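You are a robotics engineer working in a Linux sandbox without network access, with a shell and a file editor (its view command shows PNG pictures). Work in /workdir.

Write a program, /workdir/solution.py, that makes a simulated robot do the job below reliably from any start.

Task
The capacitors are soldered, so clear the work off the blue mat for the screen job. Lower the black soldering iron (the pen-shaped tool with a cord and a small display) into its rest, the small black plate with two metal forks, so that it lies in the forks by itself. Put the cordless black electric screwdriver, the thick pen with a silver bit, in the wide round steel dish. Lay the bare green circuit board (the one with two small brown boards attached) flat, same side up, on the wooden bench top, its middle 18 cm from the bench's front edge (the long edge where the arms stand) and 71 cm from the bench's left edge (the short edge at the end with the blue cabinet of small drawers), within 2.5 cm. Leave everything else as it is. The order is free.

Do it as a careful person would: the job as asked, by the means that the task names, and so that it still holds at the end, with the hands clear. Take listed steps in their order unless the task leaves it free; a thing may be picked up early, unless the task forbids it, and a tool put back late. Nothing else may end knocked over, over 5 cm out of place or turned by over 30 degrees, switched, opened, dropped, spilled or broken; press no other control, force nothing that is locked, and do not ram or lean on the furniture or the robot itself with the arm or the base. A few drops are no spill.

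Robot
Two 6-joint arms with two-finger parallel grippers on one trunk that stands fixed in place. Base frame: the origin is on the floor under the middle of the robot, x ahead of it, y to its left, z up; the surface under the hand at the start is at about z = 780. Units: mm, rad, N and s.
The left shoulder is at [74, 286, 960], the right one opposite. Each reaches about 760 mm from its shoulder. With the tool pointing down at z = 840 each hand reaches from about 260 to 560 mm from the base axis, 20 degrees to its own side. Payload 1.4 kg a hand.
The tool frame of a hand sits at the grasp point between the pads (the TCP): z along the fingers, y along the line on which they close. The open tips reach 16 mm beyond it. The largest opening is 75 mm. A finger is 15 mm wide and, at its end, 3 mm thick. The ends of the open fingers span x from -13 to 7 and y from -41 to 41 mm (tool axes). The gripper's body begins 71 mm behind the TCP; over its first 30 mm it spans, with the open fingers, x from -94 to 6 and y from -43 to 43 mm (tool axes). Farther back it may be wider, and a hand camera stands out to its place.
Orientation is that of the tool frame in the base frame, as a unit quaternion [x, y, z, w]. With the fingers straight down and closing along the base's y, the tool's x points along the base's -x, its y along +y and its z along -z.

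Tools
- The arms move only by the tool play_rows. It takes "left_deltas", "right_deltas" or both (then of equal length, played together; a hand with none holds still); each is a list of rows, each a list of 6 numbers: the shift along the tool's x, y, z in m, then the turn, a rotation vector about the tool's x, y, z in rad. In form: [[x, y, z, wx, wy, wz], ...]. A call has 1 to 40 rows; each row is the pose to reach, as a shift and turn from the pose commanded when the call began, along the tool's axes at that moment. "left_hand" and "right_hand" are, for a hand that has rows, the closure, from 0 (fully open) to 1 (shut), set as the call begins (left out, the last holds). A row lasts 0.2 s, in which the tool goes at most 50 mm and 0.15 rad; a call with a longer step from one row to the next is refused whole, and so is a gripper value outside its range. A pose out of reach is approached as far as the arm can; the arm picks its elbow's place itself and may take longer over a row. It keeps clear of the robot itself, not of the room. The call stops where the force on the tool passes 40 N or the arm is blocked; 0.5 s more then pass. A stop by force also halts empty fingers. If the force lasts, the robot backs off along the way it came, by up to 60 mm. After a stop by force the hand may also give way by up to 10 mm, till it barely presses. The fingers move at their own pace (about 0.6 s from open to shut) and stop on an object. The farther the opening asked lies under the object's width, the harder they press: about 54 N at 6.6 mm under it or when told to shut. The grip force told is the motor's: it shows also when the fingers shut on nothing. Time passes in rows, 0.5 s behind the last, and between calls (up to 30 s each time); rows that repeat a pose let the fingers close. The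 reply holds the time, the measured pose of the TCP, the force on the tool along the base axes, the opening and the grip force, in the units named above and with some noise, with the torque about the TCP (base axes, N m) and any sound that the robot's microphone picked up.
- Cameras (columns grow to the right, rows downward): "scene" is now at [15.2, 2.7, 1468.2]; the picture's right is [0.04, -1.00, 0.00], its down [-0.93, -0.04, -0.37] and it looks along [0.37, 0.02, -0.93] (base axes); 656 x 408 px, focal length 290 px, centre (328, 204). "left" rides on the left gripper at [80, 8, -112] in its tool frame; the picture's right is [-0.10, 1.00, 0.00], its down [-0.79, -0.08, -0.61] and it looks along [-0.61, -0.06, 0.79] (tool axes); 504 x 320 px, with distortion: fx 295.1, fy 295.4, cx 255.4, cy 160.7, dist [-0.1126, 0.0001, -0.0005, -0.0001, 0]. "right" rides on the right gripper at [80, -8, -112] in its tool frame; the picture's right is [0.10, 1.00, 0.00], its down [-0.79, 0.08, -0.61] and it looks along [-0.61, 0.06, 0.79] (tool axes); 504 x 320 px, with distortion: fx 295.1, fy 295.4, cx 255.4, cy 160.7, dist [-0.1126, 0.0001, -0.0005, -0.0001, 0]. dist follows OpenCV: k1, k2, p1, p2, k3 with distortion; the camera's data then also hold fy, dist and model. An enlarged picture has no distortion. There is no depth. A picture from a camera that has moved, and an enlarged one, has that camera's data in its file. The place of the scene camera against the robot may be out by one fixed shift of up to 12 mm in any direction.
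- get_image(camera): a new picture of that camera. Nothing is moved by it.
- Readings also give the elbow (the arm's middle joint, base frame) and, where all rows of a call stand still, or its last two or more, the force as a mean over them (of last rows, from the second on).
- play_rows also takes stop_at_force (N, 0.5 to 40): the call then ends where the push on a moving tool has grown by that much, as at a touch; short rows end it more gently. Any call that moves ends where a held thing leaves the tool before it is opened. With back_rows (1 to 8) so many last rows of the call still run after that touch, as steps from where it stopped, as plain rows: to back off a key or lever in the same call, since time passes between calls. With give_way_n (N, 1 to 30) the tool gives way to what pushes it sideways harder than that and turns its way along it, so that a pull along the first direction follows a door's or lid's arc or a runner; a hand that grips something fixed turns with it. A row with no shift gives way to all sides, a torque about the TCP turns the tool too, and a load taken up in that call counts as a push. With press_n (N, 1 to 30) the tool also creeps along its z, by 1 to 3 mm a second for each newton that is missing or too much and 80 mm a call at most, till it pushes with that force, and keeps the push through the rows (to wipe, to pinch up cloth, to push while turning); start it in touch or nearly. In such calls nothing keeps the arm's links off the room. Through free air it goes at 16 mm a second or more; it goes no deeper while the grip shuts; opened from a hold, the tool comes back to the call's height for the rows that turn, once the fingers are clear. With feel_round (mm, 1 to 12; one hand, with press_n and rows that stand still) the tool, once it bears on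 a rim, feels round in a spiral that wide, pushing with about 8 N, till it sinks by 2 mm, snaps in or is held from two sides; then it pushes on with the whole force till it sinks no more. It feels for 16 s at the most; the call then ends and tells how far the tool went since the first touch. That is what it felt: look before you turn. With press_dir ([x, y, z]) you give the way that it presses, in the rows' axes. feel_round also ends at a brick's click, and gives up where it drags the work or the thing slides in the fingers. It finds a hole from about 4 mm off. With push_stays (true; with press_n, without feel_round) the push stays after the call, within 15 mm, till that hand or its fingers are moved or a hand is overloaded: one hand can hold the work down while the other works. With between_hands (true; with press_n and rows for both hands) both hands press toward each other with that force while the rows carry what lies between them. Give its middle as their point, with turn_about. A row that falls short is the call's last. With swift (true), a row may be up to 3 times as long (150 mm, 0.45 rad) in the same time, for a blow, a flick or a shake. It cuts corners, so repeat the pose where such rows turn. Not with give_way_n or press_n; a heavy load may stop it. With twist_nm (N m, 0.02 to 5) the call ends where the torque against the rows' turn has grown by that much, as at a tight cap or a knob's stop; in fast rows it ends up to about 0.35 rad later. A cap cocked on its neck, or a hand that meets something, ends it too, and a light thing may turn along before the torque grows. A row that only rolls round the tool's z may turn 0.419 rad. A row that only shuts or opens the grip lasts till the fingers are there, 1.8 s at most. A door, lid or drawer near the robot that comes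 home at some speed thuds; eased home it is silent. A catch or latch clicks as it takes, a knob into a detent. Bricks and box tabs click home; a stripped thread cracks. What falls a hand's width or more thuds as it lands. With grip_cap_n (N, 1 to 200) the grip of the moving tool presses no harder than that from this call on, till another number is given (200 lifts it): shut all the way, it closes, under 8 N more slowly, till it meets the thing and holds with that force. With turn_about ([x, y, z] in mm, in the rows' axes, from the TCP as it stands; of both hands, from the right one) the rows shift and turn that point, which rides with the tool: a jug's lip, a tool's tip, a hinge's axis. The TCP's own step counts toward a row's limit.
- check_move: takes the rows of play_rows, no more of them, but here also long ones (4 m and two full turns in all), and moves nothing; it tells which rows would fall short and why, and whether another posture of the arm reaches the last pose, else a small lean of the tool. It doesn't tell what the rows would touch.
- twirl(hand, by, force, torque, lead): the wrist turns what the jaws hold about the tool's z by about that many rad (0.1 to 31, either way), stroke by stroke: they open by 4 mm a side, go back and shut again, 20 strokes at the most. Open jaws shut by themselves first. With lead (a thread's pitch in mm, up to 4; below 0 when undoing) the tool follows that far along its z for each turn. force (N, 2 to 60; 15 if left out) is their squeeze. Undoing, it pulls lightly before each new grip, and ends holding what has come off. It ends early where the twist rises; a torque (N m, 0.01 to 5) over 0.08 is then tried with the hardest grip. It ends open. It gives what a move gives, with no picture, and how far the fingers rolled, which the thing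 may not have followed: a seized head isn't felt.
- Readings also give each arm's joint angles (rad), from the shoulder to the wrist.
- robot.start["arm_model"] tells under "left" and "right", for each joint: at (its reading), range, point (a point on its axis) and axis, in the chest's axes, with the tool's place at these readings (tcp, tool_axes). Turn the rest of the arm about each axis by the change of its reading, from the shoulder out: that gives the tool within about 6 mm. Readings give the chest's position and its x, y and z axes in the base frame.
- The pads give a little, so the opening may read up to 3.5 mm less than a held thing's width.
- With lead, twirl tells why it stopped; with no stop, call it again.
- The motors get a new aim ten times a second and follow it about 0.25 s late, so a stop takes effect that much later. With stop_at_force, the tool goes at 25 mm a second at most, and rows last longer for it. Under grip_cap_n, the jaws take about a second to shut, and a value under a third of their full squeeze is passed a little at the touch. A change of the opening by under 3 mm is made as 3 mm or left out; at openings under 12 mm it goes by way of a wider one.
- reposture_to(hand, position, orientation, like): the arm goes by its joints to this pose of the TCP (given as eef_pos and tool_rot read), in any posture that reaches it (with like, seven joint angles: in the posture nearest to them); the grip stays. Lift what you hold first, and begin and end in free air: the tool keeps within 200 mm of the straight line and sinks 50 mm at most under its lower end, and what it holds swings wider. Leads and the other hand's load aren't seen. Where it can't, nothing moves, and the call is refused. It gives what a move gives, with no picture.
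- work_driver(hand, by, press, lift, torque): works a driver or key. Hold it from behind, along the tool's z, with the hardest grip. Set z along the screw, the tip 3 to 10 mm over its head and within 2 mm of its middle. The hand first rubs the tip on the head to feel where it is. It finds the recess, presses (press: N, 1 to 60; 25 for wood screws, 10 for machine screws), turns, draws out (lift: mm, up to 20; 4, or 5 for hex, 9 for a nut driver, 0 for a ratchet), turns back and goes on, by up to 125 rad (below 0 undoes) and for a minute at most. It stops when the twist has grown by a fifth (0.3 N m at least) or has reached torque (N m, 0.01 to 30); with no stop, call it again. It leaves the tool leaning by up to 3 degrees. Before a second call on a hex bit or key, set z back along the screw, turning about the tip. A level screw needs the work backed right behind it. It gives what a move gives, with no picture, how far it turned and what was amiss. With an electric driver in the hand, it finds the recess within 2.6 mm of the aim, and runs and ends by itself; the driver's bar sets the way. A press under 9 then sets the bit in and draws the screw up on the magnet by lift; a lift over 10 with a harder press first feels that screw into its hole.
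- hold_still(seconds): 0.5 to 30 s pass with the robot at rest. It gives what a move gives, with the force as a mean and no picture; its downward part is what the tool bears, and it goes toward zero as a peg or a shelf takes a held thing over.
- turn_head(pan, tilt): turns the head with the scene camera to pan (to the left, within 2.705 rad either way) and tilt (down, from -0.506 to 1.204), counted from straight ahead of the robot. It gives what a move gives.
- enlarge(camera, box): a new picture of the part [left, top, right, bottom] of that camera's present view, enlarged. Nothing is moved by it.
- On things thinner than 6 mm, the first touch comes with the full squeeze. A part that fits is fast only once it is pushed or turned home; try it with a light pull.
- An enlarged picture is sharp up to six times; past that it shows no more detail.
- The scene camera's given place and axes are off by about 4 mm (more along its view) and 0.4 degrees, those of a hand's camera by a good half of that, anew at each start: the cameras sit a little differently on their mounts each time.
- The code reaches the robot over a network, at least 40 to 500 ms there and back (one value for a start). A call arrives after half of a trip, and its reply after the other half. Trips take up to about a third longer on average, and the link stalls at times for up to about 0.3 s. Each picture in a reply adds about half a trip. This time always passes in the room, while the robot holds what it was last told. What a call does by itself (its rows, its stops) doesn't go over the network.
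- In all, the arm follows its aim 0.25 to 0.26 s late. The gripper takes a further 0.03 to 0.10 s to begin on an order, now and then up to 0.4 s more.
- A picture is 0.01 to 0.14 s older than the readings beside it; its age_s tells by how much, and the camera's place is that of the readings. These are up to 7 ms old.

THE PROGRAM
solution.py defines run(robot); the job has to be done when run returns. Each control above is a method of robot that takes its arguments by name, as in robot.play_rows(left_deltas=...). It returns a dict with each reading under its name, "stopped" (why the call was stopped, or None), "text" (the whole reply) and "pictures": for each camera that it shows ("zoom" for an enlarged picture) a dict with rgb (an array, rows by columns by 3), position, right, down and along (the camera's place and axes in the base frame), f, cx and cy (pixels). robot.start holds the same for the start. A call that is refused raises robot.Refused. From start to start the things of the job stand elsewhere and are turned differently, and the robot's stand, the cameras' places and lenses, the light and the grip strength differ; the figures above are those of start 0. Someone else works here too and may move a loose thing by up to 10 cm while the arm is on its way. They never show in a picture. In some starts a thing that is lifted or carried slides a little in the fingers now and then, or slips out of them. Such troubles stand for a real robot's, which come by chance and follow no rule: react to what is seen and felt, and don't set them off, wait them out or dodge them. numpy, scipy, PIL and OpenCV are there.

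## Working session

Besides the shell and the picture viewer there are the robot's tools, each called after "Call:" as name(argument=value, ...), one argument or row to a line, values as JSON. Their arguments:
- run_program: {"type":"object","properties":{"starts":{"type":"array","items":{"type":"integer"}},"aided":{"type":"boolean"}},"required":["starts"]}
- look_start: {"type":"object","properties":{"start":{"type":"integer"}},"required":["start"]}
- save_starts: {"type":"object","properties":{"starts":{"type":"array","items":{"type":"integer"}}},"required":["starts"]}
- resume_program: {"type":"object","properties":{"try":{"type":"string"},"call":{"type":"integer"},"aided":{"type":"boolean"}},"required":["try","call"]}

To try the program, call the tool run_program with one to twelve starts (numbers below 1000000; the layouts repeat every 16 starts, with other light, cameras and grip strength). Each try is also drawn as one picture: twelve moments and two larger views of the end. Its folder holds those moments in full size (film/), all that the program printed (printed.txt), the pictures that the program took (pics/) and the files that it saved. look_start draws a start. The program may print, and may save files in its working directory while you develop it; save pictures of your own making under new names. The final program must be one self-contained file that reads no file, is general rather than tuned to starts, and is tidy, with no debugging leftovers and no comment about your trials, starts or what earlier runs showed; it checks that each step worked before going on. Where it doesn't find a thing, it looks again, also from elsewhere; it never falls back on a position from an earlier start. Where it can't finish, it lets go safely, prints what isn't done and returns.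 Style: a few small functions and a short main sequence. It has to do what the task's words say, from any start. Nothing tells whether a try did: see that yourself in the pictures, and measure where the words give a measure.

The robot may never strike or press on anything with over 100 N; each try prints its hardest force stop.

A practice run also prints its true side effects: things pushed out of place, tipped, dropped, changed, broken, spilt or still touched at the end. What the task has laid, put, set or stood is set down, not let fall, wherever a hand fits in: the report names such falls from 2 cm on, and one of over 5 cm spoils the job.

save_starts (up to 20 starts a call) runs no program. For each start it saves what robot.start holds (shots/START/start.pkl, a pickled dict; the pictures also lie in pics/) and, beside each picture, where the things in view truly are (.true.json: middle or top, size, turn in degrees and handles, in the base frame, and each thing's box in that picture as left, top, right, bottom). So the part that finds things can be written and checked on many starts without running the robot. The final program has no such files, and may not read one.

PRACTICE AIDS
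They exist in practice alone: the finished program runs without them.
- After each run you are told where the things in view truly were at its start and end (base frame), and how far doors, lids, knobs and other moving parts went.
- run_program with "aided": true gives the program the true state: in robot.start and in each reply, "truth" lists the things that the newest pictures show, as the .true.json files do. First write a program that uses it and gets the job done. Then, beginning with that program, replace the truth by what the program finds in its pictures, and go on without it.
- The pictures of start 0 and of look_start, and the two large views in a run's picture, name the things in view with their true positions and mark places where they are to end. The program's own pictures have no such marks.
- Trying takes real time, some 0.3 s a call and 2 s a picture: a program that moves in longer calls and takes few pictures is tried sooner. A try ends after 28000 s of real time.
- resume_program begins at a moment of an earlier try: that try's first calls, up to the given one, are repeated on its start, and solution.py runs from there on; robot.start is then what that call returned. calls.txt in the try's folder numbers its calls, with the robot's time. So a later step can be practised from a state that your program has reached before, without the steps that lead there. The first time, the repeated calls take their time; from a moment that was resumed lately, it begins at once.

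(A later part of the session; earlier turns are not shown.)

```bash
cd /workdir; wc -l src/*.py; cat src/1_see.py src/2_plan.py
```

```text
  293 src/1_see.py
  155 src/2_plan.py
  188 src/3_arm.py
  291 src/4_job.py
  927 total
"""Clears the blue mat: iron into its rest, screwdriver into the dish, circuit board onto the bench.

The scene camera's pictures are laid out as a plan of the bench.  Things are found by fitting their
outlines to pictures, and a hand learns where it truly is by matching its own picture to the plan.
Lengths are in mm, angles in degrees, poses are 4 x 4 matrices in the base frame.
"""
import contextlib
import itertools

import cv2
import numpy as np
from scipy.spatial.transform import Rotation

TOP = 780.0                        # height of the bench top
FROM_FRONT, FROM_LEFT = 180.0, 710.0
WORK_AREA = (150, 850), (-480, 520)
WOOD = np.array([195.0, 162.0, 120.0])    # pictures are balanced so that the bench has this colour


class Trouble(Exception):
    """A step did not work; the message tells why."""


# ---------------------------------------------------------------- poses

def pose(xyz=(0, 0, 0), yaw=0.0, pitch=0.0, roll=0.0):
    return rigid(Rotation.from_euler("ZYX", [yaw, pitch, roll], degrees=True).as_matrix(), xyz)


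def rigid(axes, xyz):
    result = np.eye(4)
    result[:3, :3], result[:3, 3] = axes, xyz
    return result


def place(frame, points):
    return np.asarray(points, float) @ frame[:3, :3].T + frame[:3, 3]


def shifted(frame, shift):
    return pose(shift) @ frame


def twisted(frame, twist):
    """The frame, shifted by twist[:3] and turned about its origin by twist[3:] (rad, base axes)."""
    return rigid(Rotation.from_rotvec(twist[3:]).as_matrix() @ frame[:3, :3], frame[:3, 3] + twist[:3])


def twist_to(frame, goal):
    turn = Rotation.from_matrix(goal[:3, :3] @ frame[:3, :3].T).as_rotvec()
    return np.r_[goal[:3, 3] - frame[:3, 3], turn]


def yaw_of(frame):
    return np.degrees(np.arctan2(frame[1, 0], frame[0, 0]))


def unit(vectors):
    return vectors / np.linalg.norm(vectors, axis=-1, keepdims=True)


inverse, norm = np.linalg.inv, np.linalg.norm


# ---------------------------------------------------------------- pictures

def camera_pose(picture):
    axes = np.array([picture["right"], picture["down"], picture["along"]]).T
    return rigid(Rotation.from_matrix(axes).as_matrix(), picture["position"])


def white_balance(picture):
    """The gains that give the bench its usual colour in this camera."""
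    rgb = cv2.GaussianBlur(picture["rgb"], (0, 0), 2).reshape(-1, 3).astype(float)
    r, g, b = rgb.T
    return WOOD / np.median(rgb[(r - b > 0.17 * r) & (r - b < 0.6 * r) & (r > 0.97 * g) & (r > 70)], axis=0)


class View:
    """A picture with the pose of its camera; `hidden` marks the pixels that the hand covers."""

    def __init__(self, picture, gains, camera):
        self.rgb = (picture["rgb"] * gains).astype(np.float32)
        self.hidden = np.zeros(self.rgb.shape[:2], np.uint8)
        self.camera = camera
        self.focal = np.array([picture["f"], picture.get("fy", picture["f"])])
        self.centre = np.array([picture["cx"], picture["cy"]]) - 0.5
        self.bend = picture["dist"][0] if "dist" in picture else 0.0

    def pixels(self, points):
        local = place(inverse(self.camera), points)
        flat = local[..., :2] / np.maximum(local[..., 2:], 1e-3)
        square = np.minimum((flat ** 2).sum(-1, keepdims=True), 2.5)
        return flat * (1 + self.bend * square) * self.focal + self.centre

    def colours(self, pixels, blur=0.0):
        """The colours at a grid of pixels, and which of these are in view."""
        at = pixels.clip(-9, 9999).astype(np.float32)
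        rgb = cv2.GaussianBlur(self.rgb, (0, 0), blur) if blur else self.rgb
        seen = cv2.remap(self.hidden, at, None, cv2.INTER_NEAREST, borderValue=1) == 0
        return cv2.remap(rgb, at, None, cv2.INTER_LINEAR, borderMode=cv2.BORDER_REPLICATE), seen


def grid(xs, ys, step, z):
    x, y = np.meshgrid(np.arange(*xs, step), np.arange(*ys, step), indexing="ij")
    return np.dstack([x, y, np.full(x.shape, z)])


def from_above(views, points, blur=0.0):
    """The views laid onto a level grid of points, and which of the points any of them shows."""
    plan, known = np.zeros(points.shape, np.float32), np.zeros(points.shape[:2], bool)
    for view in views:
        rgb, seen = view.colours(view.pixels(points), blur)
        plan[seen] = rgb[seen]
        known |= seen
    return plan, known


DARK, GREY, TOOL, BLUE, GREEN = range(5)


def cues(rgb):
    """How dark, colourless, both of these, blue and green each colour is; a clear edge is a step of one."""
    r, g, b = np.moveaxis(rgb, -1, 0)
    hue = (b - r) / (b + r + 10)
    dark = np.clip(np.log(190 / (rgb.max(-1) + 8)) / 1.2, 0, 1.5)
    grey = np.clip(np.minimum((0.85 - hue) / 0.7, (hue + 0.23) / 0.2), 0, 1)
    green = np.clip((g - np.maximum(r, b)) / (0.4 * g + 10), -0.5, 0.5)
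    return np.stack([dark, grey, 0.7 * dark + 0.5 * grey, np.clip((b - r) / 170, 0, 1), green], -1)


def is_wood(rgb):
    r, g, b = np.moveaxis(rgb, -1, 0)
    return (r - b > 0.17 * r) & (r - b < 0.62 * r) & (r > g) & (r > 45)


def is_mat(rgb):
    r, g, b = np.moveaxis(rgb, -1, 0)
    return (b - r > 0.5 * b) & (b > 75) & (b > g)


# ---------------------------------------------------------------- outlines of things

def edge(cue, *corners, radius=0.0, rise=0.0, spacing=3.0):
    """Probes along a line whose outside lies to the right, seen from above.

    The outline shows `radius` beside the line of a round piece, and `rise` above or below the
    line of an upright face, at its top from behind and at its foot from the front.
    """
    probes = []
    for start, end in zip(np.array(corners[:-1], float), np.array(corners[1:], float)):
        count = max(2, int(norm(end - start) / spacing))
        probes += [[*(start + (end - start) * (i + 0.5) / count), *unit(end - start), radius, rise, cue]
                   for i in range(count)]
    return probes


def rod(cue, start, end, radius):
    return edge(cue, (start, 0, 0), (end, 0, 0), (start, 0, 0), radius=radius)


def rod_end(cue, x, radius, facing):
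    return edge(cue, (x, -facing * radius / 2, 0), (x, facing * radius / 2, 0), rise=0.9 * radius, spacing=1.2)


def plate(cue, length, width, z, rise, spacing):
    corners = [(-length / 2, -width / 2, z), (length / 2, -width / 2, z), (length / 2, width / 2, z), (-length / 2, width / 2, z)]
    return [edge(cue, corners[i - 1], corners[i], rise=rise, spacing=spacing) for i in range(4)]


def disc(cue, centre, radius, sides):
    angles = np.linspace(0, 2 * np.pi, sides + 1)
    return edge(cue, *(centre + radius * np.c_[np.cos(angles), np.sin(angles), 0 * angles]))


class Shape:
    """A thing's outline in parts, `enough` of which has to show; `height` is that of its origin at rest."""

    def __init__(self, name, height, parts, turns=360, enough=0.6):
        self.name, self.height, self.turns, self.enough = name, height, turns, enough
        probes = np.vstack(parts)
        self.points, self.tangent, self.radius, self.rise = probes[:, :3], probes[:, 3:6], probes[:, 6:7], probes[:, 7]
        self.outward = np.cross(self.tangent, [0, 0, 1])
        self.cue = probes[:, 8].astype(int)
        self.parts = np.split(np.arange(len(probes)), np.cumsum([len(part) for part in parts])[:-1])

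    def outline(self, frame, view):
        """The points at which the view should show the probes."""
        sight = self.points - place(inverse(frame), view.camera[:3, 3])
        points = self.points + self.radius * unit(np.cross(sight, self.tangent))
        points[:, 2] += self.rise * np.sign((self.outward * sight).sum(1))
        return place(frame, points)


IRON = Shape("soldering iron", TOP + 9, [
    rod(GREY, -93, -50, 2.7) + rod(GREY, -48, -32, 2.1),
    rod(TOOL, -17, 35, 7.4) + rod_end(DARK, -19, 7, -1),
    rod(TOOL, 35, 87, 7.7)], enough=0.45)
SCREWDRIVER = Shape("screwdriver", TOP + 9.5, [
    rod(GREY, -102, -92, 2) + rod(GREY, -90, -81, 4.7) + rod_end(DARK, -78.5, 7, -1),
    rod(TOOL, -76, -22, 7.8), rod(TOOL, -22, 34, 7.8),
    rod(TOOL, 34, 88, 7.8) + rod_end(TOOL, 90, 7, 1)], enough=0.45)
BOARD = Shape("circuit board", TOP + 7, [
    edge(GREEN, (-20, 42.3, 0), (-33.4, 42.3, 0), (-33.4, 32, 0)) + edge(GREEN, (-33.4, 10, 0), (-33.4, -15, 0))
    + edge(GREEN, (-3, -40, 0), (20, -40, 0)) + edge(GREEN, (47, -19, 0), (47, -9, 0)) + edge(GREEN, (47, 6, 0), (47, 30, 0)),
    edge(DARK, (-28.3, 29, 3.5), (-28.3, -24, 3.5), rise=3.5) + edge(DARK, (-5.5, -6, 3.5), (-5.5, 10, 3.5), rise=3.5),
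    disc(DARK, (18.5, 9.5, 0.3), 7.6, 8) + disc(DARK, (23, -19, 0.3), 7.4, 8)])
REST = Shape("iron's rest", TOP, plate(TOOL, 99, 59, 3.5, 2, 4), turns=180)
DISH = Shape("steel dish", TOP, [disc(GREY, (0, 0, 42), 74.5, 45)], turns=1)
MAT = Shape("blue mat", TOP + 2, plate(BLUE, 304.5, 405, 0, 1, 8), turns=180)
FINGERS = Shape("fingers", 0, [
    edge(DARK, (60, -45, 6), (46, -13, 6), (44, -5, 6), (41.2, 15, 6), (37.5, 15.8, 6), (37.5, 15.5, -4), (37.5, 5.7, -14.7), (37.5, -11, -27), spacing=2),
    edge(DARK, (-37.5, -11, -27), (-37.5, 5.7, -14.7), (-37.5, 15.5, -4), (-37.5, 15.8, 6), (-41.2, 15, 6), (-44, -5, 6), (-46, -13, 6), (-60, -45, 6), spacing=2)])
FINGERS_IN_TOOL = rigid([[0, 0, 1], [1, 0, 0], [0, 1, 0]], (0, 0, 0))

LEVEL = np.array([20, 20, 0.01, 0.01, 0.01, 10])     # slack of a fit: x, y, z, then turns about them
RAISED = np.array([20, 20, 15, 0.01, 10, 10])


def find_edges(shape, frame, view, reach):
    """For each probe the best step within reach: its pixel, normal in mm per pixel, strength and visibility."""
    points = shape.outline(frame, view)
    at = view.pixels(points)
    normal = unit((view.pixels(points + shape.tangent @ frame[:3, :3].T) - at)[:, ::-1] * [-1, 1] + 1e-9)
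    scale = view.focal[0] / place(inverse(view.camera), points)[:, 2:].clip(10)
    steps = np.arange(-reach - 2, reach + 2.01, 0.25)
    line = at[:, None] + steps[:, None] * (normal * scale)[:, None]
    rgb, seen = view.colours(line)
    rows = np.arange(len(points))
    kernel = np.sin(np.linspace(-np.pi, np.pi, 17))
    windows = np.lib.stride_tricks.sliding_window_view
    drop = windows(cues(rgb)[rows, :, shape.cue], 17, axis=1) @ (-2 * kernel / np.abs(kernel).sum())
    drop *= windows(seen, 17, axis=1).all(-1)
    best = (drop * (1 - 0.3 * (steps[8:-8] / reach) ** 2)).argmax(1)
    return line[rows, best + 8], normal / scale, drop[rows, best], seen[:, np.abs(steps) < 3].all(1)


def fit(shape, guess, views, slack, reach=8.0, helpers=()):
    """The pose near the guess that best fits the views and helpers, and the share of the outline that the views bear out."""
    def posed(change):
        return guess @ twisted(np.eye(4), np.r_[change[:3], np.radians(change[3:])])

    def misses(change):
        return np.array([((view.pixels(shape.outline(posed(change), view)) - at) * normal).sum(1)
                         for view, at, normal in zip([*views, *helpers], pixels, normals)])

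    change = np.zeros(6)
    for span in (reach, reach / 2 + 1, 2.5):
        found = [find_edges(shape, posed(change), view, span) for view in [*views, *helpers]]
        pixels, normals, drops, seen = map(np.array, zip(*found))
        for _ in range(4):
            miss = misses(change).ravel()
            effect = np.array([(misses(change + nudge).ravel() - miss) / 0.01 for nudge in 0.01 * np.eye(6)])
            weighted = effect * (seen * np.clip(drops / 0.4 - 0.25, 0, 1)).ravel() / (1 + (4 * miss / span) ** 2)
            change -= np.linalg.solve(weighted @ effect.T + np.diag(slack ** -2.0), weighted @ miss + change / slack ** 2)
    good = (seen & (drops > 0.18) & (np.abs(misses(change)) < 1.6))[:len(views)].any(0)
    seen = seen[:len(views)].any(0)
    shares = [good[part].sum() / seen[part].sum() for part in shape.parts if seen[part].mean() > 0.3]
    return posed(change), (min(shares) + np.mean(shares)) / 2 if shares and seen.mean() > 0.3 else 0.0


def best_fit(shape, guesses, *args, **options):
    return max((fit(shape, guess, *args, **options) for guess in guesses), key=lambda found: found[1], default=(None, 0))


def candidates(shape, views, step=2.0, count=4):
    """The level poses at which the shape's outline shows most strongly."""
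    points = grid(*WORK_AREA, step, shape.height + shape.points[:, 2].mean())
    plan, known = from_above(views, points, 1.0)
    used = np.unique(shape.cue)
    maps = np.atleast_3d(cv2.GaussianBlur(cues(plan)[..., used] * known[..., None], (0, 0), 0.7))
    half = int(norm(shape.points[:, :2], axis=1).max() / step) + 8
    padded = cv2.copyMakeBorder(maps, *[half] * 4, cv2.BORDER_REPLICATE)
    best, best_yaw = np.full(known.shape, -np.inf), np.zeros(known.shape)
    for yaw in range(0, shape.turns, 3):
        stencil = np.zeros((2 * half + 1, 2 * half + 1, len(used)), np.float32)
        for out, sign in ((shape.radius - 2.5, 1), (shape.radius + 3, -1)):
            cells = np.round(place(pose(yaw=yaw), shape.points + shape.outward * out) / step).astype(int) + half
            np.add.at(stencil, (cells[:, 0], cells[:, 1], np.searchsorted(used, shape.cue)), sign)
        score = cv2.matchTemplate(padded, stencil, cv2.TM_CCORR)
        best_yaw[score > best] = yaw
        best = np.maximum(best, score)
    peaks = np.argwhere((best == cv2.dilate(best, np.ones((9, 9)))) & known)
    peaks = sorted(map(tuple, peaks), key=lambda peak: -best[peak])[:count]
    return [pose([*points[peak][:2], shape.height], best_yaw[peak]) for peak in peaks]


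def search(shape, views, slack=LEVEL):
    """The best fit of the shape anywhere in the views, and the share of its outline that shows."""
    guesses = candidates(shape, views)
    if shape is SCREWDRIVER:
        guesses += [guess @ pose((6, 0, 0), 180) for guess in guesses]
    return best_fit(shape, guesses, views, slack)


# ---------------------------------------------------------------- the plan of the bench

def texture(rgb, seen):
    """The fine pattern of the bare bench and mat, freed of the lighting, and where it shows."""
    def mean(values, width):
        return cv2.GaussianBlur(values * bare, (0, 0), width) / (cv2.GaussianBlur(bare, (0, 0), width) + 1e-3)

    smooth = cv2.GaussianBlur(rgb, (0, 0), 0.7)
    bare = ((is_wood(smooth) | is_mat(smooth)) & seen).astype(np.float32)
    bare = cv2.erode(cv2.morphologyEx(bare, cv2.MORPH_CLOSE, np.ones((3, 3))), np.ones((3, 3)))
    r, g, b = np.moveaxis(rgb, -1, 0)
    layers = []
    for layer, floor in ((np.log(g + b + 20), 0.015), ((b - r) / (b + r + 20), 0.05)):
        detail = mean(layer, 1) - mean(layer, 4)
        layers.append(detail / np.sqrt(mean(detail ** 2, 6) + floor ** 2) * bare)
    return np.dstack(layers), bare


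class Plan:
    """The pattern of the bench from above, against which a hand's picture is matched."""

    def __init__(self, views):
        self.levels = {}
        for step in (4, 2, 1):
            points = grid(*WORK_AREA, step, TOP + 1.5)
            self.levels[step] = (points, *texture(*from_above(views, points, 0.4 * step)))

    def overlay(self, view, step):
        """The points of the plan near the camera, with pattern and mask from the plan and from the view."""
        points, pattern, bare = self.levels[step]
        height = view.camera[2, 3] - TOP
        near = norm(points - view.camera[:3, 3], axis=-1) < 1.6 * height + 130
        window = tuple(slice(index.min(), index.max()) for index in np.nonzero(near))
        rgb, seen = view.colours(view.pixels(points[window]), max(0.3, 0.3 * step * view.focal[0] / (height + 30)))
        return points[window], pattern[window], bare[window], *texture(rgb, seen & near[window])

    def jump(self, view, reach=12):
        """Moves the view's camera to the best match among coarse shifts and turns."""
        start, matches = view.camera, []
        for yaw in (-4, 0, 4):
            view.camera = twisted(start, np.radians([0, 0, 0, 0, 0, yaw]))
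            _, pattern, _, shown, _ = self.overlay(view, 4)
            scores = cv2.matchTemplate(cv2.copyMakeBorder(pattern, *[reach] * 4, cv2.BORDER_CONSTANT), shown, cv2.TM_CCORR)
            x, y = 4.0 * (np.array(np.unravel_index(scores.argmax(), scores.shape)) - reach)
            lean = 0.6 / (start[2, 3] - TOP)
            matches.append((scores.max(), twisted(view.camera, np.array([0.4 * x, 0.4 * y, 0, lean * y, -lean * x, 0]))))
        view.camera = max(matches, key=lambda match: match[0])[1]

    def slide(self, view, step):
        """Moves the view's camera one Gauss-Newton step toward the plan; gives the match from 0 to 1."""
        def mean(values):
            return cv2.GaussianBlur(values.sum(-1) * both, (0, 0), 8)

        points, pattern, bare, shown, shown_bare = self.overlay(view, step)
        both = bare * shown_bare
        match = mean(shown * pattern) / np.sqrt(mean(shown ** 2) * mean(pattern ** 2) + 0.003)
        use = cv2.erode(both, np.ones((3, 3))) > 0
        if use.sum() * step ** 2 < 3000:
            return 0.0
        rays = points[use] - view.camera[:3, 3]
        along_x, along_y = (slope[use] for slope in np.gradient((shown + pattern) / 2, step, axis=(0, 1)))
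        slopes = np.stack([along_x, along_y, -(along_x * rays[:, :1] + along_y * rays[:, 1:2]) / rays[:, 2:]], -1)
        effect = np.concatenate([slopes, np.cross(rays[:, None], slopes)], -1).reshape(-1, 6)
        miss = (shown - pattern)[use]
        weighted = effect.T * (np.clip(match[use, None] + 0.2, 0.05, 1) ** 2 / (1 + miss ** 2)).ravel()
        damping = np.diag([0.05] * 3 + [1e3] * 3)
        view.camera = twisted(view.camera, 1.5 * np.linalg.solve(weighted @ effect + damping, weighted @ miss.ravel()))
        return match[use].mean()

    def locate(self, view):
        """Corrects the pose of the view's camera, if the view matches the plan; tells whether it does."""
        start = view.camera
        for coarse in (False, True):
            if coarse:
                self.jump(view)
            match = [self.slide(view, step) for step in [4] * 7 + [2] * 5 + [1] * 3][-1]
            LOG('   match', match, coarse)
            if match > 0.35 and norm(view.camera[:3, 3] - start[:3, 3]) < 45:
                return True
            view.camera = start
        return False


def wood_edge(views, frame, length, reach):
    """The line, as two points, at which the wood ends along the frame's y axis."""
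    plan, known = from_above(views, place(frame, grid((0, length), (0, reach), 2.0, 0.0)), 0.8)
    r, g, b = np.moveaxis(plan, -1, 0)
    wood = cv2.morphologyEx(((r - b > 0.15 * (r + b + 10)) & (r > g)).astype(np.uint8), cv2.MORPH_OPEN, np.ones((3, 3)))
    xs, ys = np.arange(0, length, 2.0), reach - 1 - 2.0 * wood[:, ::-1].argmax(1)
    inside = wood.any(1) & known[np.arange(len(xs)), (ys // 2 + 3).astype(int).clip(0, known.shape[1] - 1)] & (ys < reach - 8)
    xs, ys = xs[inside], ys[inside]
    on_line = max((np.abs(ys - y - slope * (xs - x)) < 3 for x, y in zip(xs, ys) for slope in np.arange(-0.2, 0.2, 0.01)),
                  key=np.sum, default=np.zeros(0))
    LOG('   edge', on_line.sum(), len(xs))
    if on_line.sum() < 50:
        raise Trouble("an edge of the bench is not in view")
    line = np.polyfit(xs[on_line], ys[on_line], 1)
    return place(frame, [(x, np.polyval(line, x), 0) for x in xs[on_line][[0, -1]]])[:, :2]


class Bench:
    """What the scene camera has seen: its views, the plan, the things and the board's place."""

    def __init__(self, robot):
        self.robot, self.gains = robot, white_balance(robot.start["pictures"]["scene"])
        self.mount = np.eye(4)
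        self.views, self.found, self.plan, self.spot = [], {}, None, None

    def zoom(self, pan, *targets):
        """Turns the head and gives an enlarged view round each target."""
        self.robot.turn_head(pan=pan, tilt=1.0)
        whole = self.robot.get_image(camera="scene")["pictures"]["scene"]
        size = np.array(whole["rgb"].shape[1::-1])
        corners = np.clip(View(whole, 1, camera_pose(whole)).pixels(targets) - size / 6, 0, size * 2 / 3)
        pictures = [self.robot.enlarge(camera="scene", box=[int(v) for v in (*corner, *(corner + size / 3))])["pictures"]["zoom"]
                    for corner in corners]
        return [View(picture, self.gains, camera_pose(picture) @ self.mount) for picture in pictures]

    def level(self):
        """Corrects the camera's height and tilt by the mat, which lies flat and is of known size."""
        mat, share = search(MAT, self.views, np.array([20, 20, 20, 2, 2, 5]))
        LOG('mat', mat[:3, 3], np.degrees(mat[2, :2]), share)
        if share > 0.6:
            given = self.views[0].camera
            true = pose((0, 0, MAT.height), yaw_of(mat)) @ inverse(mat) @ given
            true[:2, 3] = given[:2, 3]
            self.mount = inverse(given) @ true
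            for view in self.views:
                view.camera = view.camera @ self.mount

    def survey(self):
        first = not self.views
        self.views = self.zoom(0.0, *[(x, y, TOP) for x in (280, 600) for y in (210, -210)])
        if first:
            self.level()
        self.plan, self.found = Plan(self.views), {}

    def find(self, shape, views=None):
        """The thing's pose, or None.  Without views it is looked for once in those of the last survey."""
        if views or shape not in self.found:
            frame, share = search(shape, views or self.views)
            LOG('find', shape.name, frame[:3, 3], yaw_of(frame), share)
            self.found[shape] = frame if share > shape.enough else None
        return self.found[shape]

    def measure_spot(self):
        """Finds the board's place from the front and left edges."""
        front = wood_edge(self.views, pose((450, -400, TOP), 90), 800, 400)
        left = wood_edge(self.zoom(0.95, (480, 900, TOP)), pose((200, 650, TOP)), 560, 450)
        leftward = unit(front[1] - front[0])
        axes = np.array([leftward[::-1] * [1, -1], leftward])
        self.spot = np.array([axes[0] @ front[0] + FROM_FRONT, axes[1] @ left.mean(0) - FROM_LEFT]) @ axes
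        LOG('spot', self.spot, front.ravel(), left.ravel())
```

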